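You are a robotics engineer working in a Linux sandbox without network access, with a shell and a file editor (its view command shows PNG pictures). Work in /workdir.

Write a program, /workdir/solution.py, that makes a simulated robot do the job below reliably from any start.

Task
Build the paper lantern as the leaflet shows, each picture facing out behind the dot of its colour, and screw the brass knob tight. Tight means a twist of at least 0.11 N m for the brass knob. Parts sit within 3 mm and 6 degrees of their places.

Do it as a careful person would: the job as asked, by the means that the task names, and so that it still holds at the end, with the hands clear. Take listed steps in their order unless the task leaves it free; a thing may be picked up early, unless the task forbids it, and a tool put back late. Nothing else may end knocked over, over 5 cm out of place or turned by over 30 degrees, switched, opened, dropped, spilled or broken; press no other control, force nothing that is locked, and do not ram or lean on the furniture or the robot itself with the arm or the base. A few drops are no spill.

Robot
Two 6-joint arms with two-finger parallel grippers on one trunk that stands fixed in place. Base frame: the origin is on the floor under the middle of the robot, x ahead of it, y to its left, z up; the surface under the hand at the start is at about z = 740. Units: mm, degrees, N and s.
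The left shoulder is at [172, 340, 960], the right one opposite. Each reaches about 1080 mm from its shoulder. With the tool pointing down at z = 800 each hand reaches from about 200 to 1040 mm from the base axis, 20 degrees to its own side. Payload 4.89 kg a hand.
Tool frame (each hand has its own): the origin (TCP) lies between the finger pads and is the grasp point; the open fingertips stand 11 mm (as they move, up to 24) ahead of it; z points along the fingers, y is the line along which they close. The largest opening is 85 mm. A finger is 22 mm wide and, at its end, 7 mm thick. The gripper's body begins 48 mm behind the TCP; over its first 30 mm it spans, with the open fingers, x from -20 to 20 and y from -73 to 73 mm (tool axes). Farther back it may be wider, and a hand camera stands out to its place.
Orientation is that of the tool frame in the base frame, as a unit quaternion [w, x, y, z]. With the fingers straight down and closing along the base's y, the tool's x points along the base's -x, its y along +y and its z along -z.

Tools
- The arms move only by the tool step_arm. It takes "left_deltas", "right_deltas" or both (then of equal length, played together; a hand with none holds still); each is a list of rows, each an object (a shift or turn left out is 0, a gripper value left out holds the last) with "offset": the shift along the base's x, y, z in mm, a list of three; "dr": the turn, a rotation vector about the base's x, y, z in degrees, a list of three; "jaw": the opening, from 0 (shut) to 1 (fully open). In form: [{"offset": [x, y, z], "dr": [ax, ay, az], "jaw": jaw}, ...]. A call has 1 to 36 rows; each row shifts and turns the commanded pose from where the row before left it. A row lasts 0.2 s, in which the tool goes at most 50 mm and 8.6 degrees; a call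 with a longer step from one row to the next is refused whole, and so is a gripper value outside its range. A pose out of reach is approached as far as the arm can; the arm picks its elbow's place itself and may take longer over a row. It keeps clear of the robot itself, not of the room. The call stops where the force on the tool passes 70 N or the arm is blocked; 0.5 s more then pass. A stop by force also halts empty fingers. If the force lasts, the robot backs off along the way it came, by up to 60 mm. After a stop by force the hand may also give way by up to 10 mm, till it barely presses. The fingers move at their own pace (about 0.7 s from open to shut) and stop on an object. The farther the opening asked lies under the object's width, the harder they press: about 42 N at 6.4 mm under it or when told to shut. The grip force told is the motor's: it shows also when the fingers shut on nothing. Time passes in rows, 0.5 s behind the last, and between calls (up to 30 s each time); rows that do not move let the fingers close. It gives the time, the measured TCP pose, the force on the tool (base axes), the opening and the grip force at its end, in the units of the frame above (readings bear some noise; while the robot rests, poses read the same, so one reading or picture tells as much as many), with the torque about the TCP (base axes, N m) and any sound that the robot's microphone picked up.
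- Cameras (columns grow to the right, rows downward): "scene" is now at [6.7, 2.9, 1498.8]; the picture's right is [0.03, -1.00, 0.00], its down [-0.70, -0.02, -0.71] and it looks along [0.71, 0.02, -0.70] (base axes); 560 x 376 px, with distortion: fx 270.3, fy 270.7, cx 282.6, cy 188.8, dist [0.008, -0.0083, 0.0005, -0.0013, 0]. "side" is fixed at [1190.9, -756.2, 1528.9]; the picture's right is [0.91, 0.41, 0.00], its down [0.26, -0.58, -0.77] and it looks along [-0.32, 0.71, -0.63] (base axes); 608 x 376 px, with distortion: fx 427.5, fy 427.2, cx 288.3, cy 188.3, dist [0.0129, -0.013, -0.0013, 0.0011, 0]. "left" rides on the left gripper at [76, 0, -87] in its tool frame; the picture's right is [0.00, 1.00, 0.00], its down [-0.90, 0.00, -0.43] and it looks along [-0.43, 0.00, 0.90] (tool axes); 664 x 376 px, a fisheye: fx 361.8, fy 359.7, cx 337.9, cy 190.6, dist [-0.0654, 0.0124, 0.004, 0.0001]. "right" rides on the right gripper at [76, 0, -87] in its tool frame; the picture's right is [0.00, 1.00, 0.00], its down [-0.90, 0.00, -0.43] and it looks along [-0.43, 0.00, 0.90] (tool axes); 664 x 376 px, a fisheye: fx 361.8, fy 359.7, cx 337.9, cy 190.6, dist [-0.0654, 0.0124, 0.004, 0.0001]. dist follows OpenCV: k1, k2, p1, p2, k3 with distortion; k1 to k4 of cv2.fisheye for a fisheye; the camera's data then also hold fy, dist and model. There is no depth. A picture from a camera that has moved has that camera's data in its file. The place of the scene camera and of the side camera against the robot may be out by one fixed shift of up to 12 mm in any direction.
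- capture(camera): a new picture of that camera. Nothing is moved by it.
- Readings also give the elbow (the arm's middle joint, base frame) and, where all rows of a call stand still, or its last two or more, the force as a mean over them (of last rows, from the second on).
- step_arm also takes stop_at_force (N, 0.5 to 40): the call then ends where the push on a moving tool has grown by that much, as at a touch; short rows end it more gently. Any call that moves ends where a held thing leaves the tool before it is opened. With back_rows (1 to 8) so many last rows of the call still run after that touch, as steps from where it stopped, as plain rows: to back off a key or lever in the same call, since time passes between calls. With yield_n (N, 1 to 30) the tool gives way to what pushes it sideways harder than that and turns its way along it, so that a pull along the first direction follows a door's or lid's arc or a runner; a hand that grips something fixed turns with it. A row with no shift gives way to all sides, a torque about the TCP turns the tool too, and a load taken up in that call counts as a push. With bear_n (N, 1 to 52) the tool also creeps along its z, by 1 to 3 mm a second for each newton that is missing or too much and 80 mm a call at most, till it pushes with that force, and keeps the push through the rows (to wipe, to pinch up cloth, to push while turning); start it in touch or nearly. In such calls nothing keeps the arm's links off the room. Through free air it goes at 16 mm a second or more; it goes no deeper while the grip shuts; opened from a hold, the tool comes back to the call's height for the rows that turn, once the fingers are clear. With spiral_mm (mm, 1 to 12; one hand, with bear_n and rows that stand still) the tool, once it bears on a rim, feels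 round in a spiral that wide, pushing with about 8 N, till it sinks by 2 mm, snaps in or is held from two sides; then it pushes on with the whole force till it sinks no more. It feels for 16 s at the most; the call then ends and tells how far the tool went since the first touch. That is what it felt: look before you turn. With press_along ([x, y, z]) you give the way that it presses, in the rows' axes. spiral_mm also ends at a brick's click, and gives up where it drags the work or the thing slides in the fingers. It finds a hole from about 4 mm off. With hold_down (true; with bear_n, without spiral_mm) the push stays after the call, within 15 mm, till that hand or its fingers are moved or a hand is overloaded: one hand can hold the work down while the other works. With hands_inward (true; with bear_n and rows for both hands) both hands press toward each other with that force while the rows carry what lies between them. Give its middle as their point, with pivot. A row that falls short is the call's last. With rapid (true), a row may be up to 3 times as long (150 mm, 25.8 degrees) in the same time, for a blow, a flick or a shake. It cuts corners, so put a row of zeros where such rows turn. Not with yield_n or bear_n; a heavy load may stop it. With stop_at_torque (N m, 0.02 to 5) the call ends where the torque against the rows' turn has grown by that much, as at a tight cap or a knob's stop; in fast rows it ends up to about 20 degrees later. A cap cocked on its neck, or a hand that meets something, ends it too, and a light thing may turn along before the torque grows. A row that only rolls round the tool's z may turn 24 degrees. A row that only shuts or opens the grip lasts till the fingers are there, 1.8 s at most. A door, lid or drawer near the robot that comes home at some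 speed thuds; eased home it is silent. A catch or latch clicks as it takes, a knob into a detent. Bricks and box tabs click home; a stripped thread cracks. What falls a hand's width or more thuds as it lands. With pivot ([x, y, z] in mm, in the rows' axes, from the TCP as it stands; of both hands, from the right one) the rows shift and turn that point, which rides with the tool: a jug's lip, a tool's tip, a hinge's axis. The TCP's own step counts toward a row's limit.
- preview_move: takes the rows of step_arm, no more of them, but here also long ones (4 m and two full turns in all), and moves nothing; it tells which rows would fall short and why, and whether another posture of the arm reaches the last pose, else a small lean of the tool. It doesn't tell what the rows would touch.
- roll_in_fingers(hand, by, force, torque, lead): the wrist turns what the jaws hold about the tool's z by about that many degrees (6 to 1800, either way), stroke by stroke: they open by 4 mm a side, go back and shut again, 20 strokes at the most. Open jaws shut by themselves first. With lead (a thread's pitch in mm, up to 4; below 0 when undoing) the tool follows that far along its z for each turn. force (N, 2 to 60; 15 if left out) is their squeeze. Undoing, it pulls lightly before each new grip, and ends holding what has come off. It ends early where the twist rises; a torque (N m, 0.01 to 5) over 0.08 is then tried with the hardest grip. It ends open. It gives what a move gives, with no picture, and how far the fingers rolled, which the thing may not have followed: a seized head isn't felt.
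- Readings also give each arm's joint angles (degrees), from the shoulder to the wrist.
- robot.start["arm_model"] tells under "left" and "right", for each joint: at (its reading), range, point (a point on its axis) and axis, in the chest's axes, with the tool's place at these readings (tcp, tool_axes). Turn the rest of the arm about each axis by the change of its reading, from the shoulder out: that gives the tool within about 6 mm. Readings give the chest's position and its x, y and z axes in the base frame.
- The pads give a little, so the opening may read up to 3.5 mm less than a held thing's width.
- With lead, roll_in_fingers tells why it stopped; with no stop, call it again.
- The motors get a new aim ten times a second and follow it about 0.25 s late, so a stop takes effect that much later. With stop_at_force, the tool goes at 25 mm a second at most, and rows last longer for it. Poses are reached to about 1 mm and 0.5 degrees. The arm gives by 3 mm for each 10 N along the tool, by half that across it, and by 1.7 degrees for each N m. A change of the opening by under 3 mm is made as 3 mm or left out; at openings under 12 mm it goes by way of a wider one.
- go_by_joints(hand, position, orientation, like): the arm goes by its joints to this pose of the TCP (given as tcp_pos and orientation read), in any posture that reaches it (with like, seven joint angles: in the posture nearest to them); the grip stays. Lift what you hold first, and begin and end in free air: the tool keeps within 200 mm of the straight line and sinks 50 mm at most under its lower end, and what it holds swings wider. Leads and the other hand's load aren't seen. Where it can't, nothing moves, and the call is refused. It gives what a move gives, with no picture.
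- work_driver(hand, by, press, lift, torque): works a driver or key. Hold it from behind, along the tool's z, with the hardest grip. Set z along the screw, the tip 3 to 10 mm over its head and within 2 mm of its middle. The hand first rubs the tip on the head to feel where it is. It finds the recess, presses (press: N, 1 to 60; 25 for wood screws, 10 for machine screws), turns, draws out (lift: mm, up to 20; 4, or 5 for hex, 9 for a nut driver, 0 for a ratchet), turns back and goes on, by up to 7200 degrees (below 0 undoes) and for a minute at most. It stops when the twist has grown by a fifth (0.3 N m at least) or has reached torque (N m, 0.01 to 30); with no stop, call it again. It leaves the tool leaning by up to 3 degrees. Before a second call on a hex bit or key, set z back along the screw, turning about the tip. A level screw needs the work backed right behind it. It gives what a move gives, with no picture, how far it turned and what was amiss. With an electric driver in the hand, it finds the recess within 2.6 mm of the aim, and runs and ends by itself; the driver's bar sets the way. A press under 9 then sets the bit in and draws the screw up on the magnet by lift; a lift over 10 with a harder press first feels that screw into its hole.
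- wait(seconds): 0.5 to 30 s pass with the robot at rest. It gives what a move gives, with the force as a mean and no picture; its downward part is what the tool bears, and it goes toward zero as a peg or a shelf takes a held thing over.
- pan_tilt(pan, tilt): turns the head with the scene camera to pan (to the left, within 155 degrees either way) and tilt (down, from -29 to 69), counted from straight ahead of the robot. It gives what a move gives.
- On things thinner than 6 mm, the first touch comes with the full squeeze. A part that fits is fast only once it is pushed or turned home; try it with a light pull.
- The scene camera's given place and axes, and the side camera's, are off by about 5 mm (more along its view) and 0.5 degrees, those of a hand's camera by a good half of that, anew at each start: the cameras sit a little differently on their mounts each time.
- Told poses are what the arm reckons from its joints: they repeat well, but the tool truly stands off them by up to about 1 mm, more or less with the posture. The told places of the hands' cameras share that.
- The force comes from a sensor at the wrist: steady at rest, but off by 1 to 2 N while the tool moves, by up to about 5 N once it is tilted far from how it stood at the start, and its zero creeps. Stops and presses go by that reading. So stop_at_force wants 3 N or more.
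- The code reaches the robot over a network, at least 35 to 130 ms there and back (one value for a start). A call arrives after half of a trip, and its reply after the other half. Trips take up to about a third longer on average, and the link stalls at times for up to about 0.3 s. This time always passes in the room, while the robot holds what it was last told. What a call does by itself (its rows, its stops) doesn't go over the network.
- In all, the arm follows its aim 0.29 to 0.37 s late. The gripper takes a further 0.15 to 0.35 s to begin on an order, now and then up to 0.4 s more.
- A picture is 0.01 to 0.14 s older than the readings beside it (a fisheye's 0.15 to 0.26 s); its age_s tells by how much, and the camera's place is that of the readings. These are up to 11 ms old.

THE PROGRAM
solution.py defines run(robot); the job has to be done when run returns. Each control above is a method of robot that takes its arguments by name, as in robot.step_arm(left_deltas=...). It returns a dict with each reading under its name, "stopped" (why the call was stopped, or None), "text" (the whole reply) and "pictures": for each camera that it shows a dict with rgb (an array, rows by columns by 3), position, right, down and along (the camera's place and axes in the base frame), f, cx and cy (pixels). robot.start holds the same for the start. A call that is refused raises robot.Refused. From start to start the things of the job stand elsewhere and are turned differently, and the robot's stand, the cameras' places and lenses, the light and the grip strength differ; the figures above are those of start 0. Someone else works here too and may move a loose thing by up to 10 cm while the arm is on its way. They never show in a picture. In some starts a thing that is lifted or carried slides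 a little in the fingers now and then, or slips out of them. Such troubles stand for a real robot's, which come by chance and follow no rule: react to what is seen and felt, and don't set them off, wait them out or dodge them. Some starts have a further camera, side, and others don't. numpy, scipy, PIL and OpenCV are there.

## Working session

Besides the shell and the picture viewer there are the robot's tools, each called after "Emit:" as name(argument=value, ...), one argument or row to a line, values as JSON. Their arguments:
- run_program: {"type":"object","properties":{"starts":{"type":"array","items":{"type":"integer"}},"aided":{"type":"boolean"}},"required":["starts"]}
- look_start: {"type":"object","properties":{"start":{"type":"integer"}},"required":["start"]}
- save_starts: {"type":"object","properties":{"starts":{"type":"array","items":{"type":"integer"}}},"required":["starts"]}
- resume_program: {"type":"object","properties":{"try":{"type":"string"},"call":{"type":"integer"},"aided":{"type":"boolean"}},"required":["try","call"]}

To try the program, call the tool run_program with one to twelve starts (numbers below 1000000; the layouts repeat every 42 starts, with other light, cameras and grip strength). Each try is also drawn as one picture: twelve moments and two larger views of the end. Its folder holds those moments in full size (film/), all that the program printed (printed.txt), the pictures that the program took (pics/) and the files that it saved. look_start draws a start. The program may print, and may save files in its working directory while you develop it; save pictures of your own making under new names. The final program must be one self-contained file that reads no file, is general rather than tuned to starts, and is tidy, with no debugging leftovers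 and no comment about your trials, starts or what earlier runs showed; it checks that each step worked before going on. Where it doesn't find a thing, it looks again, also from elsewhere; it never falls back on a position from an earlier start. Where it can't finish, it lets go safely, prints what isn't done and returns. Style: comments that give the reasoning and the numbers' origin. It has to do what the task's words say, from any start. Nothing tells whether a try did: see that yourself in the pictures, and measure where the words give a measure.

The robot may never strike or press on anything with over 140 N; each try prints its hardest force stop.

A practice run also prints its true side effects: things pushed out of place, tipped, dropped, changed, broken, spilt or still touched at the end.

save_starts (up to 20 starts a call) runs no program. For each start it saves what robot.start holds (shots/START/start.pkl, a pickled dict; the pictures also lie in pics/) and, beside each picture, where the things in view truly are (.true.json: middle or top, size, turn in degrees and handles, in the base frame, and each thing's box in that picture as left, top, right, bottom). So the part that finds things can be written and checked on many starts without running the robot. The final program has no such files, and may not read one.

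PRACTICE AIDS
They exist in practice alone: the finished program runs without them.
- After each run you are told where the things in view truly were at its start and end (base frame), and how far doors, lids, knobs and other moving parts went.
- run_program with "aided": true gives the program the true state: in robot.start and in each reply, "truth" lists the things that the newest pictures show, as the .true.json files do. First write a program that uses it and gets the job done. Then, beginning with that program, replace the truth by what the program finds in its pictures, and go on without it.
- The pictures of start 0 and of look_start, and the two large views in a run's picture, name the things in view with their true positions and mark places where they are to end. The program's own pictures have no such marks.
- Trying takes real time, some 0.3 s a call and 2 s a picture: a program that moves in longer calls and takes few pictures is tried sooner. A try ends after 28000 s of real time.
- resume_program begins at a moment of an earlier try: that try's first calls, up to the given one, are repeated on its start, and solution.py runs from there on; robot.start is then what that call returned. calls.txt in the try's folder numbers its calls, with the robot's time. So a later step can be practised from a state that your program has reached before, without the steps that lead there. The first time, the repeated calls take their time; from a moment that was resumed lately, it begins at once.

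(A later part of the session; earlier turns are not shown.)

```bash
cd /workdir/dev/src; cat 10_* 20_* 30_*
```

```text
import collections
import contextlib
import functools
import itertools

import cv2
import numpy as np
from scipy import ndimage, optimize
from scipy.spatial.transform import Rotation

# ----------------------------------------------------------------------------
# Poses: 4 x 4 matrices in the base frame, mm and degrees
# ----------------------------------------------------------------------------

UP = np.array([0.0, 0.0, 1.0])


def shift(x=0.0, y=0.0, z=0.0):
    T = np.eye(4)
    T[:3, 3] = x, y, z
    return T


def turn(x=0.0, y=0.0, z=0.0):
    """The turn with this rotation vector."""
    T = np.eye(4)
    T[:3, :3] = Rotation.from_rotvec([x, y, z], degrees=True).as_matrix()
    return T


def inv(T):
    return np.linalg.inv(T)


def apply(T, points):
    return np.asarray(points, float) @ T[:3, :3].T + T[:3, 3]


def unit(v):
    return v / (np.linalg.norm(v, axis=-1, keepdims=True) + 1e-12)


def rotvec(T):
    return Rotation.from_matrix(T[:3, :3]).as_rotvec(degrees=True)


def yaw_of(T):
    return np.degrees(np.arctan2(T[1, 0], T[0, 0]))


def tilt_of(T):
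    return np.degrees(np.arccos(np.clip(T[2, 2], -1, 1)))


def standing(x, y, z, yaw=0.0):
    return shift(x, y, z) @ turn(z=yaw)


def yawed(T, angle):
    """The pose turned about the upright line through its origin."""
    return standing(*T[:3, 3], angle) @ shift(*-T[:3, 3]) @ T


def fingers_down(heading=0.0, lean=0.0):
    """Tool turn with the camera behind the fingers as seen along the heading.

    A positive lean swings the fingertips forward along the heading; the line
    along which the fingers close stays level."""
    return turn(z=heading) @ turn(y=180.0 - lean)


def between(A, B, share):
    """The pose that lies this share of the straight way from A to B."""
    T = turn(*(share * rotvec(B @ inv(A)))) @ A
    T[:3, 3] = A[:3, 3] + share * (B[:3, 3] - A[:3, 3])
    return T


def apart(A, B):
    """Distance and angle between two poses."""
    return np.linalg.norm(B[:3, 3] - A[:3, 3]), np.linalg.norm(rotvec(B @ inv(A)))


class Trouble(Exception):
    """A step did not go as planned; the text says what was seen or felt."""


# ----------------------------------------------------------------------------
# The arms: kinematics, clearance and paths
# ----------------------------------------------------------------------------

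TABLE = 740.0
# Link sizes and joint ranges as in robot.start["arm_model"], without its fixed third joint.
UPPER_ARM, FOREARM, SIDE_STEP, WRIST, TOOL = 425.0, 392.0, 134.0, 100.0, 242.0
# The ranges are cut by 5 degrees, and the elbow keeps a bend so that the arm stays in control.
JOINT_LOW = np.array([-165.0, -90.0, 10.0, -61.0, 25.0, -170.0])
JOINT_HIGH = np.array([165.0, 107.0, 159.0, 268.0, 155.0, 170.0])
MARGIN = 25.0  # kept free round a travelling arm, which cuts its corners
NEAREST = SIDE_STEP + 50  # nearer to the first axis, the arm would swing wildly
CAMERA_MOUNT = shift(76, 0, -87) @ turn(y=-25.5) @ turn(z=90)


def fingertip(gap):
    """How far the tips stand ahead of the TCP: they swing on 57 mm links, 24 shut and 11 open."""
    return 24.0 - 57.0 + np.sqrt(57.0 ** 2 - (gap / 2 - 6.0) ** 2)


def hand_balls(gap):
    """Balls (x, y, z, radius) in the tool frame that cover the gripper and its camera."""
    tip, half = fingertip(gap), gap / 2
    balls = [(0, 0, z, 42) for z in (-105, -145, -185, -225, -265)]
    balls += [(82, 0, -100, 28), (50, 0, -115, 24)]
    for s in (1, -1):
        balls += [(x, s * (half + 3.5), tip - back, 3.6) for x in (-7.5, 0, 7.5) for back in (3.6, 12, 21)]
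        balls += [(0, s * (half + 10), tip - 35, 13), (0, s * (half + 18), tip - 52, 16),
                  (0, s * 52, -66, 22), (0, s * 20, -68, 22)]
    return np.array(balls, float)


def box_balls(half, middle=(0, 0, 0)):
    """Balls that fill a box, to stand for a thing in the hand."""
    radius = min(min(half), 12.0)
    axes = [np.linspace(radius - h, h - radius, int((h - radius) // 10) + 1 + (h > radius)) for h in half]
    return np.array([(*np.add(p, middle), radius) for p in itertools.product(*axes)])


class Arm:
    """Closed-form kinematics in the elbow-up posture in which the robot starts."""

    def __init__(self, name):
        self.name = name
        self.side = 1 if name == "left" else -1
        self.foot = np.array([60.0, 420.0 * self.side, 960.0])

    def axes(self, swing):
        azimuth = -self.side * swing
        out = np.stack([np.cos(azimuth), np.sin(azimuth), 0 * azimuth], -1)
        return out, -self.side * np.cross(UP, out)

    def forward(self, joints):
        """Tool poses and balls that cover the links, for rows of joint angles."""
        q = np.radians(np.atleast_2d(joints))
        out, inward = self.axes(q[:, 0])
        a, b, c, d, e = (v[:, None] for v in (q[:, 1], q[:, 1] + q[:, 2], q[:, 1] + q[:, 2] - q[:, 3],
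                                              q[:, 4], q[:, 5]))
        elbow = self.foot + 7 * inward + UPPER_ARM * (out * np.sin(a) + UP * np.cos(a))
        wrist = elbow + FOREARM * (out * np.sin(b) + UP * np.cos(b))
        ahead = out * np.cos(c) - UP * np.sin(c)
        z = inward * np.cos(d) + self.side * np.cross(ahead, inward) * np.sin(d)
        x = -ahead * np.cos(e) + self.side * np.cross(z, ahead) * np.sin(e)
        knuckle = wrist + (SIDE_STEP - 7) * inward
        T = np.tile(np.eye(4), (len(q), 1, 1))
        T[:, :3] = np.stack([x, np.cross(z, x), z, knuckle + WRIST * ahead + TOOL * z], -1)
        links = [(self.foot + 138 * inward, elbow + 131 * inward, 85, 12), (elbow, elbow + 1.08 * (wrist - elbow), 45, 16),
                 (elbow + 20 * inward, elbow + 140 * inward, 62, 4), (wrist - 20 * inward, knuckle, 45, 5),
                 (knuckle - 10 * ahead, knuckle + WRIST * ahead, 42, 4)]
        balls = [np.c_[p + s * (r - p), np.full(len(q), radius)]
                 for p, r, radius, count in links for s in np.linspace(0, 1, count)]
        return T, np.stack(balls, 1)

    def hub(self, T):
        """The wrist's last joint as seen from the arm's foot, and its distance from the first axis."""
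        hub = T[..., :3, 3] - TOOL * T[..., :3, 2] - self.foot
        return hub, np.hypot(hub[..., 0], hub[..., 1])

    def joints(self, T, slack=0.0):
        """Joint angles for a tool pose, or None where it is out of reach or range."""
        z, (hub, radius) = T[:3, 2], self.hub(T)
        if radius < NEAREST:
            return None
        swing = -self.side * np.arctan2(hub[1], hub[0]) - np.arcsin(SIDE_STEP / radius)
        out, inward = self.axes(swing)
        ahead = unit(self.side * np.cross(inward, z))
        wrist = hub - WRIST * ahead
        r, h = wrist @ out, wrist[2]
        cos_elbow = (r * r + h * h - UPPER_ARM ** 2 - FOREARM ** 2) / (2 * UPPER_ARM * FOREARM)
        if abs(cos_elbow) >= 1:
            return None
        elbow = np.arccos(cos_elbow)
        shoulder = np.arctan2(r, h) - np.arctan2(FOREARM * np.sin(elbow), UPPER_ARM + FOREARM * cos_elbow)
        pitch = np.arctan2(-ahead[2], ahead @ out)
        roll = np.arctan2(self.side * np.cross(z, ahead) @ T[:3, 0], -ahead @ T[:3, 0])
        q = np.degrees([swing, shoulder, elbow, shoulder + elbow - pitch, np.arccos(z @ inward), roll])
        return q if np.all((q >= JOINT_LOW - slack) & (q <= JOINT_HIGH + slack)) else None

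    def balls(self, joints, tool_balls):
        T, links = self.forward(joints)
        centres = tool_balls[:, :3] @ T[:, :3, :3].transpose(0, 2, 1) + T[:, None, :3, 3]
        radii = np.broadcast_to(tool_balls[:, 3:], centres.shape[:2] + (1,))
        return np.concatenate([links, np.concatenate([centres, radii], -1)], 1)


class Room:
    """What an arm must keep clear of: solids (pose, half sizes, round or not) and the other arm's balls."""

    def __init__(self, solids, others):
        self.solids = [(inv(T), np.array(half, float), is_round) for T, half, is_round in solids]
        self.others = others

    def clearance(self, balls):
        """The least gap for each set of balls."""
        return self.gaps(balls).min(1)

    def gaps(self, balls):
        centres, radii = balls[..., :3], balls[..., 3]
        squares = ((centres ** 2).sum(-1)[..., None] + (self.others[:, :3] ** 2).sum(-1)
                   - 2 * centres @ self.others[:, :3].T)
        gap = (np.sqrt(np.maximum(squares, 0)) - self.others[:, 3]).min(-1)
        for into, half, is_round in self.solids:
            gap = np.minimum(gap, distance_to_solid(apply(into, centres), half, is_round))
        return gap - radii


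def distance_to_solid(points, half, is_round):
    """From points in its own frame to a box or an upright cylinder; below 0 inside."""
    over = np.abs(points) - half
    if is_round:
        over = np.stack([np.hypot(points[..., 0], points[..., 1]) - half[0], over[..., 2]], -1)
    return np.sqrt((np.maximum(over, 0) ** 2).sum(-1)) + np.minimum(over.max(-1), 0)


def joint_line(a, b, step):
    # The roll moves nothing far from the tool, so it counts for a quarter.
    count = int(np.max(np.abs(b - a) * [1, 1, 1, 0.6, 0.5, 0.25]) / step) + 2
    return np.linspace(a, b, count)


def way_up(arm, T, tool_balls, room):
    """Joint angles along the line straight up from a pose, for as long as that gains room up to the margin."""
    heights = np.arange(0, 81, 10)
    line = list(itertools.takewhile(lambda q: q is not None, (arm.joints(shift(z=z) @ T, 2.0) for z in heights)))
    if not line:
        return []
    gaps = np.minimum(room.clearance(arm.balls(line, tool_balls)), MARGIN)
    return line[:np.argmax(gaps - 0.1 * heights[:len(line)]) + 1]


def find_path(arm, start, goal, tool_balls, room):
    """Joint angles to pass through from start to goal, or None.

    Where an end lies nearer to something than the margin, the gap has to grow
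    from there. A blocked straight way is bent by one or two points, raised
    ones first."""
    ends = room.clearance(arm.balls([start, goal], tool_balls))

    def free(a, b):
        q = joint_line(a, b, 1.2)
        need = MARGIN
        for end, gap in zip((start, goal), ends):
            need = np.minimum(need, gap - 1.5 + 0.8 * np.abs(q - end)[:, :3].max(1))
        return (arm.hub(arm.forward(q)[0])[1].min() >= NEAREST
                and np.all(room.clearance(arm.balls(q, tool_balls)) >= need))

    if free(start, goal):
        return [goal]

    def lifted(q, by):
        # Lifting the shoulder raises the hand; the wrist takes the turn back.
        return np.clip(q + [0, -by, 0, -by, 0, 0], JOINT_LOW, JOINT_HIGH)

    rng = np.random.default_rng(0)
    options = []
    for by in (3, 6, 9, 13, 18, 24, 30):
        options += [[lifted((start + goal) / 2, by)], [lifted(start, by), lifted(goal, by)],
                    [lifted(start, by)], [lifted(goal, by)]]
    for spread in np.linspace(0.3, 1.5, 150):
        options.append([np.clip(lifted(start + share * (goal - start), rng.uniform(0, 30))
                                + spread * rng.normal(0, [12, 8, 15, 15, 8, 10]), JOINT_LOW, JOINT_HIGH)
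                        for share in np.sort(rng.uniform(0, 1, rng.integers(1, 3)))])
    for points in options:
        way = [start, *points, goal]
        if all(free(a, b) for a, b in zip(way, way[1:])):
            return way[1:]
    return None


# ----------------------------------------------------------------------------
# Vision: shapes are fitted to the edges in the pictures of the hand cameras
# ----------------------------------------------------------------------------

CORNERS = np.array(list(itertools.product((-1, 1), repeat=3)), float)
DIRECTIONS = 8
# Measured colours as log(red / green), log(blue / green) and log(green) against the table's: mean and spread.
MATERIALS = {
    "table": ((0.0, 0.01, -0.05), (0.03, 0.035, 0.3)),
    "slate": ((0.13, 0.22, -0.8), (0.04, 0.05, 0.4)),
    "dark wood": ((0.49, -0.08, -0.7), (0.07, 0.11, 0.45)),
    "holder": ((0.39, -0.14, 0.0), (0.04, 0.06, 0.25)),
    "pale wood": ((0.27, -0.08, 0.35), (0.04, 0.05, 0.25)),
    "white": ((0.18, 0.08, 0.45), (0.04, 0.05, 0.2)),
    "glass": ((0.09, 0.12, 0.22), (0.04, 0.05, 0.2)),
    "brass": ((0.35, -0.85, -0.15), (0.09, 0.28, 0.45)),
    "other": ((0.2, 0.0, -0.3), (0.3, 0.4, 0.8)),
}


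def finger_blocks(gap):
    """Boxes (pose in the tool frame, half sizes) round the pads and the links behind them."""
    tip, half = fingertip(gap), gap / 2
    return [(shift(0, s * (half + out), tip - back), np.array(size)) for s in (1, -1)
            for out, back, size in ((4, 20, (12, 5, 21)), (12, 43, (15, 12, 20)), (20, 58, (20, 19, 13)))]


class View:
    """A fisheye picture with the told poses of camera and tool, and the opening at that time."""

    def __init__(self, picture, hand):
        self.rgb = np.asarray(picture["rgb"])
        self.size = np.array(self.rgb.shape[1::-1])
        self.focal = np.array([picture["f"], picture["fy"]])
        self.centre = np.array([picture["cx"], picture["cy"]])
        self.dist = np.array(picture["dist"], float)
        self.told = shift(*picture["position"])
        u, _, vt = np.linalg.svd(np.array([picture["right"], picture["down"], picture["along"]]).T)
        self.told[:3, :3] = u @ vt
        self.hand, self.tool, self.gap, self.correction = hand, hand.told, hand.gap, hand.correction
        self.smooth = cv2.GaussianBlur(np.float32(self.rgb), (0, 0), 0.7)

    @property
    def pose(self):
        return self.correction @ self.hand.arm_error @ self.told @ self.hand.camera_error

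    @property
    def blocks(self):
        tool = self.correction @ self.hand.arm_error @ self.tool
        return [(tool @ T, half) for T, half in finger_blocks(self.gap)]

    def project(self, points):
        """Pixels of points in the camera's frame."""
        radius = np.hypot(points[..., 0], points[..., 1]) + 1e-9
        angle = np.arctan2(radius, points[..., 2])
        bent = angle * np.polyval([*self.dist[::-1], 1.0], angle ** 2)
        return points[..., :2] * (bent / radius)[..., None] * self.focal + self.centre

    def pixels(self, points):
        return self.project(apply(inv(self.pose), points))

    def rays(self, pixels):
        flat = (np.asarray(pixels, float) - self.centre) / self.focal
        bent = np.linalg.norm(flat, axis=-1, keepdims=True) + 1e-9
        angle = bent
        for _ in range(6):
            angle = bent / np.polyval([*self.dist[::-1], 1.0], angle ** 2)
        return np.concatenate([flat / bent * np.sin(angle), np.cos(angle)], -1) @ self.pose[:3, :3].T

    def on_level(self, pixels, z):
        rays, eye = self.rays(pixels), self.pose[:3, 3]
        return eye + rays * (z - eye[2]) / np.minimum(rays[..., 2:], -0.05)

    def inside(self, pixels, margin=4):
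        return np.all((pixels >= margin) & (pixels <= self.size - 1 - margin), -1)

    def shows(self, points, blocks=()):
        """Which points lie in the picture with no finger or block in front of them."""
        points = np.atleast_2d(points)
        result = self.inside(self.pixels(points))
        result[result] = ~hidden(points[result], self.pose[:3, 3], [*self.blocks, *blocks])
        return result

    def tints(self):
        """Colours against the green table's, which takes out the light and the camera's colour cast."""
        greenness = self.smooth[..., 1] - self.smooth[..., ::2].max(2)
        table = np.median(self.smooth[greenness >= min(5.0, np.percentile(greenness, 95))], 0)
        red, green, blue = np.log((self.smooth + 6) / (table + 6)).transpose(2, 0, 1)
        return np.stack([red - green, blue - green, green], -1)

    def materials(self):
        """How likely each pixel is to show each material."""
        odds = np.array([np.exp(-0.5 * (((self.tints - np.float32(mean)) / np.float32(spread)) ** 2).sum(2))
                         / np.prod(spread, dtype=np.float32) for mean, spread in MATERIALS.values()])
        return dict(zip(MATERIALS, (odds / (odds.sum(0) + 1e-9)).astype(np.float16)))

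    def shares(self, points, materials):
        """How likely each point is to show one of the materials."""
        u, v = np.clip(self.pixels(points) + 0.5, 0, self.size - 1).astype(int).T
        return sum(self.materials[name][v, u].astype(float) for name in materials)

    def edge_maps(self):
        """For each direction, how clearly (0 to 1) an edge with that normal passes near each pixel."""
        level = cv2.blur(self.smooth.mean(2), (5, 5))[..., None] + 30.0
        gx, gy = (cv2.Sobel(self.smooth, cv2.CV_32F, *order) / (8 * level) for order in ((1, 0), (0, 1)))
        a, b = (gx * gx - gy * gy).sum(2), 2 * (gx * gy).sum(2)
        strength = np.hypot(a, b) + 1e-9
        clear = strength / (strength + 0.05 ** 2)
        maps = []
        for angle in np.arange(DIRECTIONS) * 2 * np.pi / DIRECTIONS:
            match = np.maximum(a * np.cos(angle) + b * np.sin(angle), 0) / strength
            maps.append(cv2.GaussianBlur(clear * match ** 2, (0, 0), 1.0))
        return np.array(maps, np.float16)

    def edginess(self, pixels, normals):
        """How clearly an edge with its normal passes through each pixel; the pixels may come in many sets."""
        u, v = (np.clip(pixels[..., k] + 0.5, 0, self.size[k] - 1).astype(np.int32) for k in (0, 1))
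        direction = np.round(np.arctan2(normals[:, 1], normals[:, 0]) * DIRECTIONS / np.pi).astype(int)
        return self.edge_maps[direction % DIRECTIONS, v, u].astype(np.float32)

    def find_edges(self, pixels, normals, reach):
        """For each pixel, the offset along its normal to the best edge near it, and how clear that is."""
        steps = np.arange(-reach - 1.0, reach + 1.01, 0.5)
        along = normals[:, ::-1] * [1, -1]
        line = pixels[:, None] + steps[:, None] * normals[:, None]
        profile = np.mean([sample(self.smooth, line + k * along[:, None]) for k in (-1.2, 0, 1.2)], 0)
        slope = np.linalg.norm(profile[:, 2:] - profile[:, :-2], axis=-1)
        left, middle, right = slope[:, :-2], slope[:, 1:-1], slope[:, 2:]
        contrast = middle / (profile[:, 2:-2].mean(-1) + 30.0)
        clear = contrast ** 2 / (contrast ** 2 + 0.04 ** 2) * ((middle >= left) & (middle > right))
        offsets = steps[2:-2] + 0.25 * (right - left) / np.maximum(2 * middle - left - right, 1e-6)
        best = np.argmax(clear * np.exp(-0.5 * (steps[2:-2] / reach) ** 2), 1)[:, None]
        clear = np.take_along_axis(clear, best, 1)[:, 0]
        return np.where(clear > 0, np.take_along_axis(offsets, best, 1)[:, 0], 0.0), clear


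def sample(image, pixels):
    pixels = np.asarray(pixels, np.float32)
    return cv2.remap(image, pixels[..., 0], pixels[..., 1], cv2.INTER_CUBIC, borderMode=cv2.BORDER_REPLICATE)


def hidden(points, eye, blocks):
    """Which points have one of the boxes between them and the eye."""
    result, rays = np.zeros(len(points), bool), unit(points - eye)
    for T, half in blocks:
        # Only rays that pass through the ball round a box can meet it.
        middle = T[:3, 3] - eye
        near = np.flatnonzero((rays @ middle) ** 2 > middle @ middle - half @ half)
        if len(near):
            start = (points[near] - T[:3, 3]) @ T[:3, :3]
            way = (eye - points[near]) @ T[:3, :3] + 1e-9
            a, b = (-half - start) / way, (half - start) / way
            result[near] |= np.maximum(np.minimum(a, b).max(1), 0) < np.minimum(np.maximum(a, b).min(1), 1)
    return result


class Shape:
    """Short pieces of edge, each with the normals of the faces that meet in it, and boxes that hide them."""

    def __init__(self, spacing=3.0):
        self.spacing = spacing
        self.pieces = np.zeros((0, 4, 3))  # middle, span, two normals
        self.sharp = np.zeros(0, bool)
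        self.blocks = []

    def line(self, a, b, first, second, sharp=True):
        a, b = np.array(a, float), np.array(b, float)
        count = max(1, round(np.linalg.norm(b - a) / self.spacing))
        pieces = [(a + (k + 0.5) / count * (b - a), (b - a) / count, first, second) for k in range(count)]
        self.pieces = np.concatenate([self.pieces, np.array(pieces, float)])
        self.sharp = np.append(self.sharp, [sharp] * count)
        return self

    def mark(self, corners, normal=UP):
        """A closed outline on a flat face."""
        for a, b in zip(corners, np.roll(corners, 1, 0)):
            self.line(a, b, normal, normal)
        return self

    def box(self, half_x, half_y, low, high, x=0.0, y=0.0):
        middle, half = np.array([x, y, (low + high) / 2]), np.array([half_x, half_y, (high - low) / 2])
        for along, first, second in (np.roll(np.eye(3), k, 0) for k in range(3)):
            for s, t in itertools.product((1, -1), repeat=2):
                edge = middle + (s * first + t * second) * half
                self.line(edge - along * half, edge + along * half, s * first, t * second)
        return self.block(half_x, half_y, low, high, x, y)

    def block(self, half_x, half_y, low, high, x=0.0, y=0.0):
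        # A little smaller than the thing, so that it does not hide the edges on its own surface.
        self.blocks.append((shift(x, y, (low + high) / 2), np.array([half_x, half_y, (high - low) / 2]) - 0.15))
        return self

    def lathe(self, profile, sectors=40):
        """A turned body; the profile (radius, height) runs from the bottom round the outside to the top."""
        profile = np.array(profile, float)
        normals = unit(np.diff(profile, axis=0)[:, ::-1] * [1, -1])
        step = 2 * np.pi / sectors

        def swung(pair, angle):
            return pair[0] * np.cos(angle), pair[0] * np.sin(angle), pair[1]

        for angle in np.arange(sectors) * step:
            for a, b, normal in zip(profile, profile[1:], normals):
                if abs(normal[0]) > 0.1:
                    self.line(swung(a, angle), swung(b, angle), swung(normal, angle - step / 2),
                              swung(normal, angle + step / 2), sharp=False)
            for a, below, above in zip(profile[1:], normals, normals[1:]):
                self.line(swung(a, angle - step / 2), swung(a, angle + step / 2), swung(below, angle),
                          swung(above, angle), sharp=below @ above < 0.5)
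        return self

    def add(self, other, T):
        pieces = other.pieces @ T[:3, :3].T
        pieces[:, 0] += T[:3, 3]
        self.pieces = np.concatenate([self.pieces, pieces])
        self.sharp = np.append(self.sharp, other.sharp)
        self.blocks += [(T @ B, half) for B, half in other.blocks]
        return self

    def outline(self, view, into_camera, blocks=()):
        """The pieces that a view shows: points in the shape's frame, pixels, normals and lengths in the picture."""
        eye = inv(into_camera)[:3, 3]
        front = np.einsum("nkj,nj->nk", self.pieces[:, 2:], eye - self.pieces[:, 0]) > 0
        pieces = self.pieces[(front[:, 0] != front[:, 1]) | (front[:, 0] & self.sharp)]
        from_world = inv(view.pose @ into_camera)
        blocks = self.blocks + [(from_world @ T, half) for T, half in [*view.blocks, *blocks]]
        pixels = view.project(apply(into_camera, pieces[:, 0]))
        keep = view.inside(pixels) & ~hidden(pieces[:, 0], eye, blocks)
        pieces, pixels = pieces[keep], pixels[keep]
        span = view.project(apply(into_camera, pieces[:, 0] + pieces[:, 1])) - pixels
        return pieces[:, 0], pixels, unit(span[:, ::-1] * [1, -1]), np.linalg.norm(span, axis=1)


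def rectangle(half_x, half_y, z, x=0.0, y=0.0):
    return [(x + s * half_x, y + t * half_y, z) for s, t in ((1, 1), (-1, 1), (-1, -1), (1, -1))]


def circle(radius, z, x=0.0, y=0.0, count=16):
    # The corners lie a little outside, so that the middles of the sides lie on the circle.
    radius /= np.cos(np.pi / count)
    return [(x + radius * np.cos(a), y + radius * np.sin(a), z) for a in np.arange(count) * 2 * np.pi / count]


def sweep(shape, views, poses, reach, blocks=()):
    """Shift each pose by up to reach along x and y; gives the one that lies best on edges."""
    nearest = min(np.linalg.norm(view.pose[:3, 3] - poses[0][:3, 3]) / view.focal[0] for view in views)
    steps = np.linspace(-reach, reach, 2 * int(reach / (2 * nearest)) + 3)  # about two pixels apart
    grid = np.array(list(itertools.product(steps, steps)), np.float32)
    best = poses[0], 0.0
    for T in poses:
        total, weight = np.zeros(len(grid)), 30.0
        for view in views:
            points, pixels, normals, lengths = shape.outline(view, inv(view.pose) @ T, blocks)
            chosen = np.random.default_rng(0).permutation(len(points))[:120]
            if len(chosen) < 8:
                continue
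            points, pixels, normals, lengths = apply(T, points[chosen]), pixels[chosen], normals[chosen], lengths[chosen]
            slopes = np.array([view.pixels(points + axis) - pixels for axis in np.eye(2, 3)], np.float32)
            total += view.edginess(pixels.astype(np.float32) + np.tensordot(grid, slopes, 1), normals) @ lengths
            weight += lengths.sum()
        total *= 1 - 0.15 * (grid ** 2).sum(1) / reach ** 2  # of two fits that are as good, the nearer wins
        if total.max() / weight > best[1]:
            best = shift(*grid[total.argmax()]) @ T, total.max() / weight
    return best[0]


def adjust(shape, views, place, spreads, blocks=(), reaches=(3.0, 2.0, 1.5, 1.5)):
    """Find the values for which place(values, view), the shape's pose in the camera's frame, lies on edges.

    spreads says how far each value may be expected to lie from zero. Also gives
    their support: the share of the visible outline that has an edge on it."""
    spreads = np.array(spreads, float)
    values, free = np.zeros(len(spreads)), np.flatnonzero(spreads)
    for reach in reaches:
        rows = [np.zeros((0, len(free) + 4))]
        for view in views:
            points, pixels, normals, lengths = shape.outline(view, place(values, view), blocks)
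            if len(points):
                slopes = [((view.project(apply(place(values + 0.05 * np.eye(len(values))[k], view), points))
                            - pixels) * normals).sum(1) / 0.05 for k in free]
                # An edge is good to 0.45 pixels, and closer than 200 mm the shapes' own errors show.
                # Such errors run along whole edges: a long outline tells no more than 20 single points.
                slack = max(1.0, 200 / np.median(np.linalg.norm(apply(place(values, view), points), axis=1)))
                offsets, clear = view.find_edges(pixels, normals, reach * slack)
                worth = 20 * lengths / (lengths.sum() + 200) / 0.45 ** 2
                rows.append(np.column_stack([*np.divide([*slopes, offsets], slack), clear, lengths, worth]))
        rows = np.concatenate(rows)
        slopes, (offsets, clear, lengths, worth) = rows[:, :-4], rows[:, -4:].T
        change = np.zeros(len(free))
        for scale in np.linspace(0.5 * reach, 0.5, 5):
            weights = clear * worth / (1 + ((offsets - slopes @ change) / scale) ** 2)
            change = np.linalg.solve(slopes.T * weights @ slopes + np.diag(spreads[free] ** -2),
                                     slopes.T * weights @ offsets - values[free] / spreads[free] ** 2)
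        values[free] += change
    on_edge = clear * (np.abs(offsets - slopes @ change) < 1.0)
    return values, on_edge @ lengths / (lengths.sum() + 10.0)


def small_move(values):
    return shift(*values[:3]) @ turn(*values[3:6])


def refine(shape, views, T, spreads, blocks=(), about=None, **options):
    """Fit a pose, shifting and turning it in its own frame or in the frame `about`; gives pose and support."""
    about = T if about is None else about
    rest = inv(about) @ T
    values, support = adjust(shape, views, lambda values, view: inv(view.pose) @ about @ small_move(values) @ rest,
                             spreads, blocks, **options)
    return about @ small_move(values) @ rest, support
```

```bash
cd /workdir/dev/src; cat 40_* 50_*
```

```text
# ----------------------------------------------------------------------------
# The kit. Sizes are measured in close pictures; each origin is the middle of the thing's underside.
# ----------------------------------------------------------------------------

PITCH = 48.0  # from the lantern's axis to the middle of a side
BASE_TOP = 17.5
SOCKET_DEPTH = 10.5
DOT = (58.6, 0.0, BASE_TOP + 0.5)
QUARTERS = [turn(z=a) for a in (0, 90, 180, 270)]
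SOCKETS = [T @ shift(-PITCH, -PITCH, 7) for T in QUARTERS]  # in the base's frame; grooves face the next posts
POST_SLOTS = [shift(0, y, 7) for y in (-75, -25, 25, 75)]  # in the holder's frame
PANEL_SLOTS = [shift(x, 0, 6) for x in (-54, 54)]
BOARD = shift(0, -21.5, 135) @ turn(x=-30)  # the middle of the leaflet's face on its stand


class Kind:
    """What is known of a kind of thing.

    solids (pose, half sizes, round or not) cover it. patches (height over the
    table, materials, distance to the outline) tell how it looks from above when
    it rests there in the pose `rest`; that look repeats after `period` degrees."""

    def __init__(self, name, shape, solids, patches=(), period=90, rest=np.eye(4)):
        self.name, self.shape, self.solids = name, shape, solids
        self.patches, self.period, self.rest = patches, period, rest
        self.radius = max(np.abs(apply(rest @ T, CORNERS * half)[:, :2]).max() for T, half, _ in solids)
        self.upright, self.forms = self, [self]

    def on_its_side(self, middle, height, patches=(), pitch=0):
        """The same kind lying along x with its middle at that height."""
        lying = Kind(self.name, self.shape, self.solids, patches, 360, shift(z=height) @ turn(y=90 + pitch) @ shift(z=-middle))
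        lying.upright, lying.forms = self, self.forms
        self.forms.append(lying)
        return lying


def cuboid(half_x, half_y, low, high, x=0.0, y=0.0, is_round=False):
    return shift(x, y, (low + high) / 2), np.array([half_x, half_y, (high - low) / 2]), is_round


def cylinder(radius, low, high):
    return cuboid(radius, radius, low, high, is_round=True)


def oblong(half_x, half_y):
    return lambda x, y: np.maximum(abs(x) - half_x, abs(y) - half_y)


def disc(radius):
    return lambda x, y: np.hypot(x, y) - radius


def repeated(shape, turns=QUARTERS):
    return functools.reduce(lambda whole, T: whole.add(shape, T), turns, Shape())


def base_kind():
    shape = repeated(Shape().mark(rectangle(6, 6, BASE_TOP, PITCH, PITCH)).mark(circle(5.55, DOT[2], DOT[0])))
    shape.box(66, 66, 2, BASE_TOP).lathe([(0, BASE_TOP), (23.3, BASE_TOP), (23.3, 25.5), (19.7, 25.5), (19.7, 25)])
    ring = repeated(Shape().block(1.45, 5.6, BASE_TOP, 25.5, 21.3), [turn(z=a) for a in range(0, 360, 30)])
    shape.add(ring, np.eye(4))
    return Kind("base", shape, [cuboid(66, 66, 0, BASE_TOP), cylinder(23.3, 0, 25.5)],
                [(BASE_TOP, ["slate"], oblong(66, 66))])


def leaflet_kind():
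    shape = Shape(8.0).add(Shape(8.0).box(210, 1.5, -150, 150, y=1.5), BOARD)
    solids = [(BOARD @ shift(y=1.5), np.array([210, 2, 150]), False), cuboid(168, 97, 0, 6), cuboid(125, 55, 0, 110, y=42),
              cuboid(125, 30, 0, 230, y=52)]
    # Only the board's lower edge lies in the same place on the table from wherever it is seen.
    edge = (5, ["white"], lambda x, y: np.where(y < -66, np.maximum(abs(x) - 210, -96 - y), np.inf))
    return Kind("leaflet", shape, solids, [edge], 360)


END_OVER_END = shift(z=66) @ turn(x=180) @ shift(z=-66)
SHAFT = Shape().box(8.9, 8.9, 11, 121)
TENONS = (Shape().box(5, 5, 2, 11).box(4.5, 4.5, 121, 127).mark(rectangle(2.4, 2.4, 130)).block(3, 3, 127, 130)
          .block(8.9, 8.9, 11, 121))


def post_kind(grooves=QUARTERS[:2]):
    """Its grooves face along its x and y; tenons stand out at both ends."""
    groove = Shape().mark([(9, 2.7, 16), (9, 2.7, 121), (9, -2.7, 121), (9, -2.7, 16)], (1, 0, 0))
    return Kind("post", repeated(groove, grooves).add(SHAFT, np.eye(4)).add(TENONS, np.eye(4)),
                [cuboid(9, 9, 0, 121), cuboid(4.5, 4.5, 121, 130)], period=360 if grooves else 90)


def panel_kind():
    """Its picture faces along its -y."""
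    window = Shape().mark([(36.3, 2.1, 12), (36.3, 2.1, 96), (-36.3, 2.1, 96), (-36.3, 2.1, 12)], (0, 1, 0))
    shape = repeated(window, QUARTERS[::2]).box(42.5, 2.1, 0, 107.6)
    return Kind("panel", shape, [cuboid(42.5, 2.1, 0, 108)], period=360)


def frame_kind():
    side = Shape().mark(rectangle(5, 5, 10.5, PITCH, PITCH)).block(11, 60, 0, 10.5, 49)
    for x, s in ((60, 1), (38, -1)):
        side.line((x, -x, 10.5), (x, x, 10.5), UP, (s, 0, 0)).line((x, -x, 0), (x, x, 0), -UP, (s, 0, 0))
    return Kind("frame", repeated(side), [(T @ shift(49, 0, 5.5), np.array([11, 60, 5.5]), False) for T in QUARTERS],
                [(10.5, ["dark wood"], lambda x, y: abs(np.maximum(abs(x), abs(y)) - 49) - 11)])


def lid_kind():
    slots = Shape()
    for x in (22, 28, 34):
        slots.mark(rectangle(1.15, 14, 12, x))
    shape = repeated(slots).box(42, 42, 7.3, 12).box(13, 13, 12, 25).lathe([(2.9, 25), (2.9, 34), (0, 34)], 12)
    return Kind("lid", shape, [cuboid(42, 42, 0, 12), cuboid(13, 13, 12, 25), cylinder(3, 25, 35)],
                [(12, ["pale wood"], oblong(42, 42))])


def knob_kind():
    shape = repeated(Shape().block(8.7, 8.7, 0, 12).block(5.5, 5.5, 18, 26), [np.eye(4), turn(z=45)])
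    shape.add(Shape(2.0).lathe([(0, 0), (12.4, 0), (12.4, 12), (4.5, 12), (4.8, 14), (8.6, 18), (10.2, 21),
                                (9.3, 24), (7.7, 27), (4, 30), (0, 33)], 28), np.eye(4))
    return Kind("knob", shape, [cylinder(12.4, 0, 12), cylinder(10, 12, 33)], [(12, ["brass"], disc(13))], 0)


BASE, LEAFLET, POST, PANEL, FRAME, LID, KNOB = (make() for make in (
    base_kind, leaflet_kind, post_kind, panel_kind, frame_kind, lid_kind, knob_kind))
PLAIN_POST = post_kind(grooves=())  # stands for a post until its grooves have been seen
CANDLE = Kind("candle", Shape().lathe([(0, 0), (19.1, 0), (19.1, 31.8), (0, 31.8)]).block(13, 13, 0, 31.8)
              .lathe([(2.9, 31.8), (4, 37.5), (0.5, 50)], 12),
              [cylinder(19, 0, 32), cylinder(4, 32, 50)], [(32, ["white"], disc(19))], 0)
CHIMNEY = Kind("chimney", Shape().lathe([(24.2, 0), (27.5, 0), (27.5, 66), (24.2, 66), (24.2, 65)]),
               [cylinder(27.5, 0, 66)], [(66, ["glass", "white"], lambda x, y: abs(np.hypot(x, y) - 25.8) - 2.5)], 0)
LYING_KNOB = KNOB.on_its_side(16.5, 11.2, KNOB.patches, 13)  # it lies on collar and bulb, its tip 13 degrees down
LYING_CANDLE = CANDLE.on_its_side(16, 19, [(28, ["white"], disc(17))])
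LYING_CHIMNEY = CHIMNEY.on_its_side(33, 27.5, [(40, ["glass", "white"], disc(27))])
FALLEN_POST = PLAIN_POST.on_its_side(66, 9)
POST_HOLDER = Kind("post holder", Shape().box(22, 100, 0, 17.5), [cuboid(22, 100, 0, 18)],
                   [(17, ["holder", "pale wood", "dark wood"], oblong(22, 100)),
                    (110, ["dark wood"], lambda x, y: np.maximum(abs(x), abs(abs(abs(y) - 50) - 25)) - 9)], 180)
PANEL_HOLDER = Kind("panel holder", Shape().box(108, 24, 0, 27.5), [cuboid(108, 24, 0, 28)],
                    [(27, ["holder", "pale wood"], oblong(108, 24))], 180)
# For each holder: the parts that it takes, its slots and their depth.
HOLDERS = {POST_HOLDER: (POST, POST_SLOTS, 10.5), PANEL_HOLDER: (PANEL, PANEL_SLOTS, 21.5)}


def filled(holder, parts):
    """The kind of a holder with these parts (kind, pose in the holder's frame) standing in it."""
    shape = Shape().add(holder.shape, np.eye(4))
    for kind, T in parts:
        shape.add(kind.shape, T)
    return Kind(holder.name, shape, holder.solids, holder.patches, holder.period)


# ----------------------------------------------------------------------------
# Finding things on the table
# ----------------------------------------------------------------------------

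CELL = 3.0


def likely_places(kind, views, blocks, area, count):
    """The places in an area (x from, to, y from, to) where the pictures best match the kind's patches of colour."""
    cells = int(1.42 * kind.radius / CELL) + 6
    x, y = np.meshgrid(*(np.arange(low - cells * CELL, high + cells * CELL, CELL) for low, high in (area[:2], area[2:])),
                       indexing="ij")
    plans = []
    for z, materials, _ in kind.patches:
        points = np.stack([x.ravel(), y.ravel(), np.full(x.size, TABLE + z)], -1)
        total, number = np.zeros(x.size), np.full(x.size, 0.15)
        for view in views:
            seen = view.shows(points, blocks)
            total[seen] += view.shares(points[seen], materials)
            number[seen] += 1
        plans.append((total / number).reshape(x.shape).astype(np.float32))
    across = CELL * (np.mgrid[-cells:cells + 1, -cells:cells + 1].transpose(1, 2, 0) @ np.eye(2, 3))
    yaws = np.arange(0, kind.period, 4.0) if kind.radius > 35 else [0.0]
    scores = np.zeros((len(yaws), *x.shape), np.float32)
    for k, yaw in enumerate(yaws):
        for plan, (_, _, distance) in zip(plans, kind.patches):
            gap = distance(*apply(turn(z=-yaw), across).transpose(2, 0, 1)[:2])
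            inside, around = gap < 0, (gap > 4) & (gap < 14)
            scores[k] += cv2.filter2D(plan, -1, inside / inside.sum() - around / around.sum()) / len(plans)
    best, places = np.pad(scores.max(0)[cells:-cells, cells:-cells], cells, constant_values=-1), []
    for _ in range(count):
        i, j = np.unravel_index(best.argmax(), best.shape)
        places.append((standing(x[i, j], y[i, j], TABLE, yaws[scores[:, i, j].argmax()]), best[i, j]))
        best[np.hypot(x - x[i, j], y - y[i, j]) < max(0.5 * kind.radius, 20)] = -1
    return places


def settle(kind, views, guesses, reach, blocks):
    """From rough poses on the table to the fitted pose and its support."""
    views = [view for view in views if view.inside(view.pixels(guesses[0][:3, 3]), -150)]
    if not views:
        return guesses[0], 0.0
    pose = sweep(kind.shape, views, guesses, reach, blocks)
    return refine(kind.shape, views, pose, [3, 3, 0, 0, 0, 3 * (kind.period > 0)], blocks, shift(*pose[:3, 3]))


def find(kind, views, blocks, area):
    """The pose at which colours and edges speak most for a thing of this kind, and how much (0 to 1)."""
    turns = [0] if not kind.period else range(0, 360, 15) if kind.radius < 35 else (0, -1.5, 1.5, -3, 3)
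    slides = (0, -45, 45, -90, 90) if kind is LEAFLET else (0,)  # its colour says little about where it ends
    places = likely_places(kind, views, blocks, area, 5)
    best = places[0][0], 0.0
    for T, colour in places:
        if colour > max(best[1], 0.08):
            guesses = [T @ shift(x) @ turn(z=a) @ kind.rest for x in slides for a in turns]
            pose, support = settle(kind, views, guesses, 6 + 0.12 * kind.radius, blocks)
            best = max(best, (pose, colour * support), key=lambda option: option[1])
    return best


def dark_map(view, others):
    """For each pixel: 1 if it shows dark wood, -1 if not, and 0 where a finger or a known dark thing is seen."""
    known = [(T, half + 2) for thing in others if thing.kind in (POST, PANEL, FRAME, LEAFLET) for T, half, _ in thing.solids]
    floor = view.on_level(np.indices(view.size).T.reshape(-1, 2), TABLE)
    free = ~hidden(floor, view.pose[:3, 3], known + view.blocks).reshape(view.size[::-1])
    return np.pad(np.float32(free * (2 * view.materials["dark wood"] - 1))[1:-1, 1:-1], 1)


def find_post(views, others, area):
    """Like find, for a fallen post, which may lean anyhow: it is the bar that looks darkest from all sides.

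    Which end is which is left open."""
    maps, rng = [dark_map(view, others) for view in views], np.random.default_rng(0)

    def darkness(points):
        total = 0
        for view, dark in zip(views, maps):
            u, v = np.moveaxis(np.clip(view.pixels(points) + 0.5, 0, view.size - 1).astype(int), -1, 0)
            total = total + dark[v, u]
        return np.where(points[..., 2] > TABLE, total, -len(views))

    grid = np.mgrid[area[0]:area[1]:6, area[2]:area[3]:6, TABLE + 6:TABLE + 140:6].reshape(3, -1).T
    # Bars through pairs of the darkest points are tried, then again and again bars near the best of them.
    ends = grid[np.argsort(-darkness(grid))[rng.integers(600, size=(3000, 2))]]
    for spread in (12, 9, 6, 4, 3, 2, 1):
        middles, axes = ends.mean(1, keepdims=True), unit(np.diff(ends, axis=1))
        sides = unit(np.cross(axes, (0.01, 0, 1)))
        scores = np.mean([darkness(middles + np.linspace(-55, 55, 11)[:, None] * axes + 8 * side)
                          for side in (sides, -sides, np.cross(sides, axes), np.cross(axes, sides))], (0, 2))
        scores += darkness(middles + [[-70], [-62], [62], [70]] * axes) @ [-0.1, 0.1, 0.1, -0.1]  # it ends at 65
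        best = np.argsort(-scores)[:40]
        ends = np.repeat((middles + [[-55], [55]] * axes)[best], 25, 0) + rng.normal(0, spread, (1000, 2, 3))
    x, y, z = axes[best[0], 0]
    line = standing(*middles[best[0], 0], np.degrees(np.arctan2(y, x))) @ turn(y=np.degrees(np.arccos(z)))
    blocks = [block for thing in others for block in thing.blocks]
    pose, support = max((refine(SHAFT, views, line @ turn(z=roll) @ shift(z=-66), [3, 3, 5, 3, 3, 10], blocks, line,
                                reaches=(5, 4, 3, 2, 1.5)) for roll in range(0, 90, 15)), key=lambda fit: fit[1])
    # As in its resting pose, the face at -x is to be the upper one. Two pictures have to agree on the colour.
    return min((pose @ T for T in QUARTERS), key=lambda T: T[2, 0]), (support - 0.3) * min(scores.max() / 2, 1)
# ----------------------------------------------------------------------------
# The hands, and what is known to stand on the table
# ----------------------------------------------------------------------------

OPEN = 85.0
LOW_THINGS = TABLE + 55  # free travel stays above this, so a small part that was moved unseen is not hit


class Lost(Trouble):
    """A part is not in the fingers, or not where it was last seen."""


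class Hand:
    """An arm with its gripper and camera, and their latest readings."""

    def __init__(self, robot, name):
        self.robot, self.name, self.arm = robot, name, Arm(name)
        # The told poses are off: the camera's on its mount, the arm's as a whole, and with its posture.
        self.camera_error, self.arm_error, self.correction = np.eye(4), np.eye(4), np.eye(4)
        self.parking = shift(330, 430 * self.arm.side, 1130) @ fingers_down()  # high up beside the trunk
        self.load, self.grip = None, None  # the thing in the fingers, and the tool's pose in its frame
        self.read(robot.start)

    def read(self, reply):
        w, x, y, z = reply[f"{self.name}_orientation"]
        self.told = shift(*reply[f"{self.name}_tcp_pos"])
        self.told[:3, :3] = Rotation.from_quat([x, y, z, w]).as_matrix()
        self.joints = np.delete(reply[f"{self.name}_joint angles"], 2)
        self.gap = reply[f"{self.name}_finger_gap"]
        self.torque = np.array(reply[f"{self.name}_wrist_torque"])

    @property
    def pose(self):
        return self.correction @ self.arm_error @ self.told

    def play(self, rows, **options):
        """Run rows in calls of the greatest length; gives why they were stopped, or None."""
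        for first in range(0, len(rows), 36):
            reply = self.robot.step_arm(**{f"{self.name}_deltas": rows[first:first + 36]}, **options)
            self.read(reply)
            if self.load:
                self.load.pose = self.pose @ inv(self.grip)
                if not self.holds(self.load):
                    thing, self.load = self.load, None
                    raise Lost(f"the {thing.name} has left the fingers")
            if reply["stopped"]:
                return reply["stopped"]
        return None

    def holds(self, thing):
        """Whether the opening is the thing's width; the pads give by up to 3.5 mm."""
        return -min(3.8, thing.kind.width / 2) < self.gap - thing.kind.width < 2.5

    def rows(self, poses, step=45.0, angle=8.0):
        """Rows that lead through the poses; they start from the measured pose, which takes out its error."""
        rows = []
        for A, B in zip([self.pose, *poses], poses):
            count = int(max(np.divide(apart(A, B), (step, angle)))) + 1
            rows += [{"offset": list((B[:3, 3] - A[:3, 3]) / count), "dr": list(rotvec(B @ inv(A)) / count)}
                     for _ in range(count)]
        return rows

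    def move(self, *poses, step=45.0, opening=None):
        """Go through free air, and come to rest for a picture."""
        rows = self.rows(poses, step) + [{}, {}]
        if opening is not None:
            rows[0]["jaw"] = opening / OPEN
        stopped = self.play(rows)
        if stopped or apart(self.pose, poses[-1])[0] > 12:
            raise Trouble(f"the {self.name} arm did not get through: {stopped}")

    def feel(self, T, step, force):
        """Go straight to a pose unless something is touched; gives whether it was."""
        return bool(self.play(self.rows([T], step, 2.0) + [{}], stop_at_force=force))

    def rise(self, by):
        """Go straight up, as far as the arm can."""
        while by > 0 and self.arm.joints(shift(z=by) @ self.pose, 3.0) is None:
            by = max(by - 5, 0)
        self.move(shift(z=by) @ self.pose, step=12)

    def jaw(self, opening):
        self.play([{"jaw": opening / OPEN}])

    def look(self):
        return View(self.robot.capture(camera=self.name)["pictures"][self.name], self)

    def balls(self, opening=0.0):
        load = [filling(self.load.kind, inv(self.grip))] if self.load else []
        return np.concatenate([hand_balls(max(self.gap, opening)), *load])


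def filling(kind, pose):
    """Balls that fill a thing of this kind at this pose."""
    return np.concatenate([np.c_[apply(pose @ T, balls[:, :3]), balls[:, 3]]
                           for T, half, _ in kind.solids for balls in [box_balls(half)]])


# Where a thing can be put: its pose there, how deep it sinks into the fit, and the things that form the fit.
Place = collections.namedtuple("Place", "pose entry supports")


class Thing:
    def __init__(self, kind, pose, place=None):
        self.kind, self.pose, self.name = kind, pose, kind.name
        self.place = place or Place(pose, 0.0, ())

    def rest_in(self, place):
        self.pose, self.place = place.pose, place
        if tilt_of(place.pose) < 45:
            self.kind = self.kind.upright

    @property
    def solids(self):
        return [(self.pose @ T, half, is_round) for T, half, is_round in self.kind.solids]

    @property
    def blocks(self):
        return [(self.pose @ T, half) for T, half in self.kind.shape.blocks]

    @property
    def heights(self):
        """Its lowest and its highest point."""
        z = [apply(T, CORNERS * half)[:, 2] for T, half, _ in self.solids]
        return np.min(z), np.max(z)


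def slab(top):
    return cuboid(750, 900, 0, top, x=950)


def aimed(point, distance, heading, lean, sideways=0.0):
    """The tool pose from which the camera sees a point at that distance, in the middle or so far aside."""
    T = fingers_down(heading, lean)
    return shift(*point - apply(T @ CAMERA_MOUNT @ turn(y=sideways), (0, 0, distance))) @ T


class Bench:
    """The two hands and the things round them. One hand works while the other is parked."""

    def __init__(self, robot):
        self.hands = [Hand(robot, "left"), Hand(robot, "right")]
        self.things = []
        self.area, self.walls = None, []  # of the table, and beside it
        self.unknown = []  # solids that stand for what has not been looked at yet
        self.views = []  # the pictures of the table as it was found

    def all(self, *kinds):
        return [thing for thing in self.things if thing.kind in kinds]

    def blocks(self, *without):
        return [block for thing in self.things if thing not in without for block in thing.blocks]

    def room(self, hand, *without, floor=TABLE - 1.5):
        other = self.hands[hand is self.hands[0]]
        solids = [solid for thing in self.things if thing not in without for solid in thing.solids]
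        return Room([slab(floor), *self.walls, *self.unknown, *solids],
                    other.arm.balls(other.arm.joints(other.parking), hand_balls(OPEN))[0])

    def way(self, hand, T, opening=0.0):
        """Tool poses along a free way to T, or None. It leaves and enters tight spots from straight above."""
        room, balls = self.room(hand, hand.load, floor=LOW_THINGS), hand.balls(opening)
        up = way_up(hand.arm, hand.pose, balls, room) or [hand.joints]
        down = way_up(hand.arm, T, balls, room)[::-1]
        across = find_path(hand.arm, up[-1], down[0], balls, room) if down else None
        if across is None:
            return None
        corners, poses = up + across + down[1:], []
        for a, b in zip(corners, corners[1:]):
            distance, angle = apart(*hand.arm.forward([a, b])[0])
            count = int(max(np.abs(b - a).max() / 7, distance / 38, angle / 7)) + 2
            poses += list(hand.arm.forward(np.linspace(a, b, count))[0][1:])
        return poses[:-1] + [T]

    def park(self, hand):
        if apart(hand.pose, hand.parking)[0] > 20:
            way = self.way(hand, hand.parking)
            if way is None:
                raise Trouble(f"the {hand.name} arm finds no free way back")
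            hand.move(*way)

    def travel(self, hand, T, opening=None):
        """Take a hand to a pose round all that is known; gives whether there was a way."""
        self.park(self.hands[hand is self.hands[0]])
        hand.correction = np.eye(4)
        way = self.way(hand, T, opening or 0.0)
        if way:
            hand.move(*way, opening=opening)
        return bool(way)

    def viewpoints(self, hand, poses):
        """Those of the poses that the open hand reaches with room to spare."""
        reached = [(T, q) for T in poses for q in [hand.arm.joints(T)] if q is not None]
        if not reached:
            return []
        balls = hand.arm.balls([q for _, q in reached], hand_balls(OPEN))
        gaps = self.room(hand, floor=LOW_THINGS).clearance(balls)
        return [T for (T, _), gap in zip(reached, gaps) if gap > 25]

    def look_at(self, points, normals, distance, *without, tried=()):
        """A picture from where the most of these surface points show most squarely, and not as in those tried."""
        blocks, options = self.blocks(*without), []
        poses = [aimed(points.mean(0), *aim) for aim in itertools.product(
            (distance, 1.3 * distance), range(0, 360, 20), (-40, -25, -10, 5, 20, 35), (-20, 0, 20))]
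        for hand in self.hands:
            for T in self.viewpoints(hand, poses):
                camera = T @ CAMERA_MOUNT
                x, y, z = apply(inv(camera), points).T
                # The picture spans about 50 degrees to each side and 29 up and down.
                seen = (abs(x) < z) & (abs(y) < 0.48 * z) & ~hidden(
                    points, camera[:3, 3], blocks + [(T @ B, half) for B, half in finger_blocks(OPEN)])
                facing = np.clip((unit(camera[:3, 3] - points) * normals).sum(1), 0, 0.7)
                repeats = sum(apart(view.pose, camera)[0] < 0.4 * distance for view in tried)
                effort = 1 + apart(hand.pose, T)[0] / 4000 + apart(hand.pose, T)[1] / 1000 + 10 * repeats
                options.append((np.sum(seen * facing / np.sqrt(abs(z))) / effort, hand, T))
        for _, hand, T in sorted(options, key=lambda option: -option[0])[:20]:
            if self.travel(hand, T, OPEN):
                return hand.look()
        raise Trouble("no camera can be brought to look at " + str(np.round(points.mean(0))))
```

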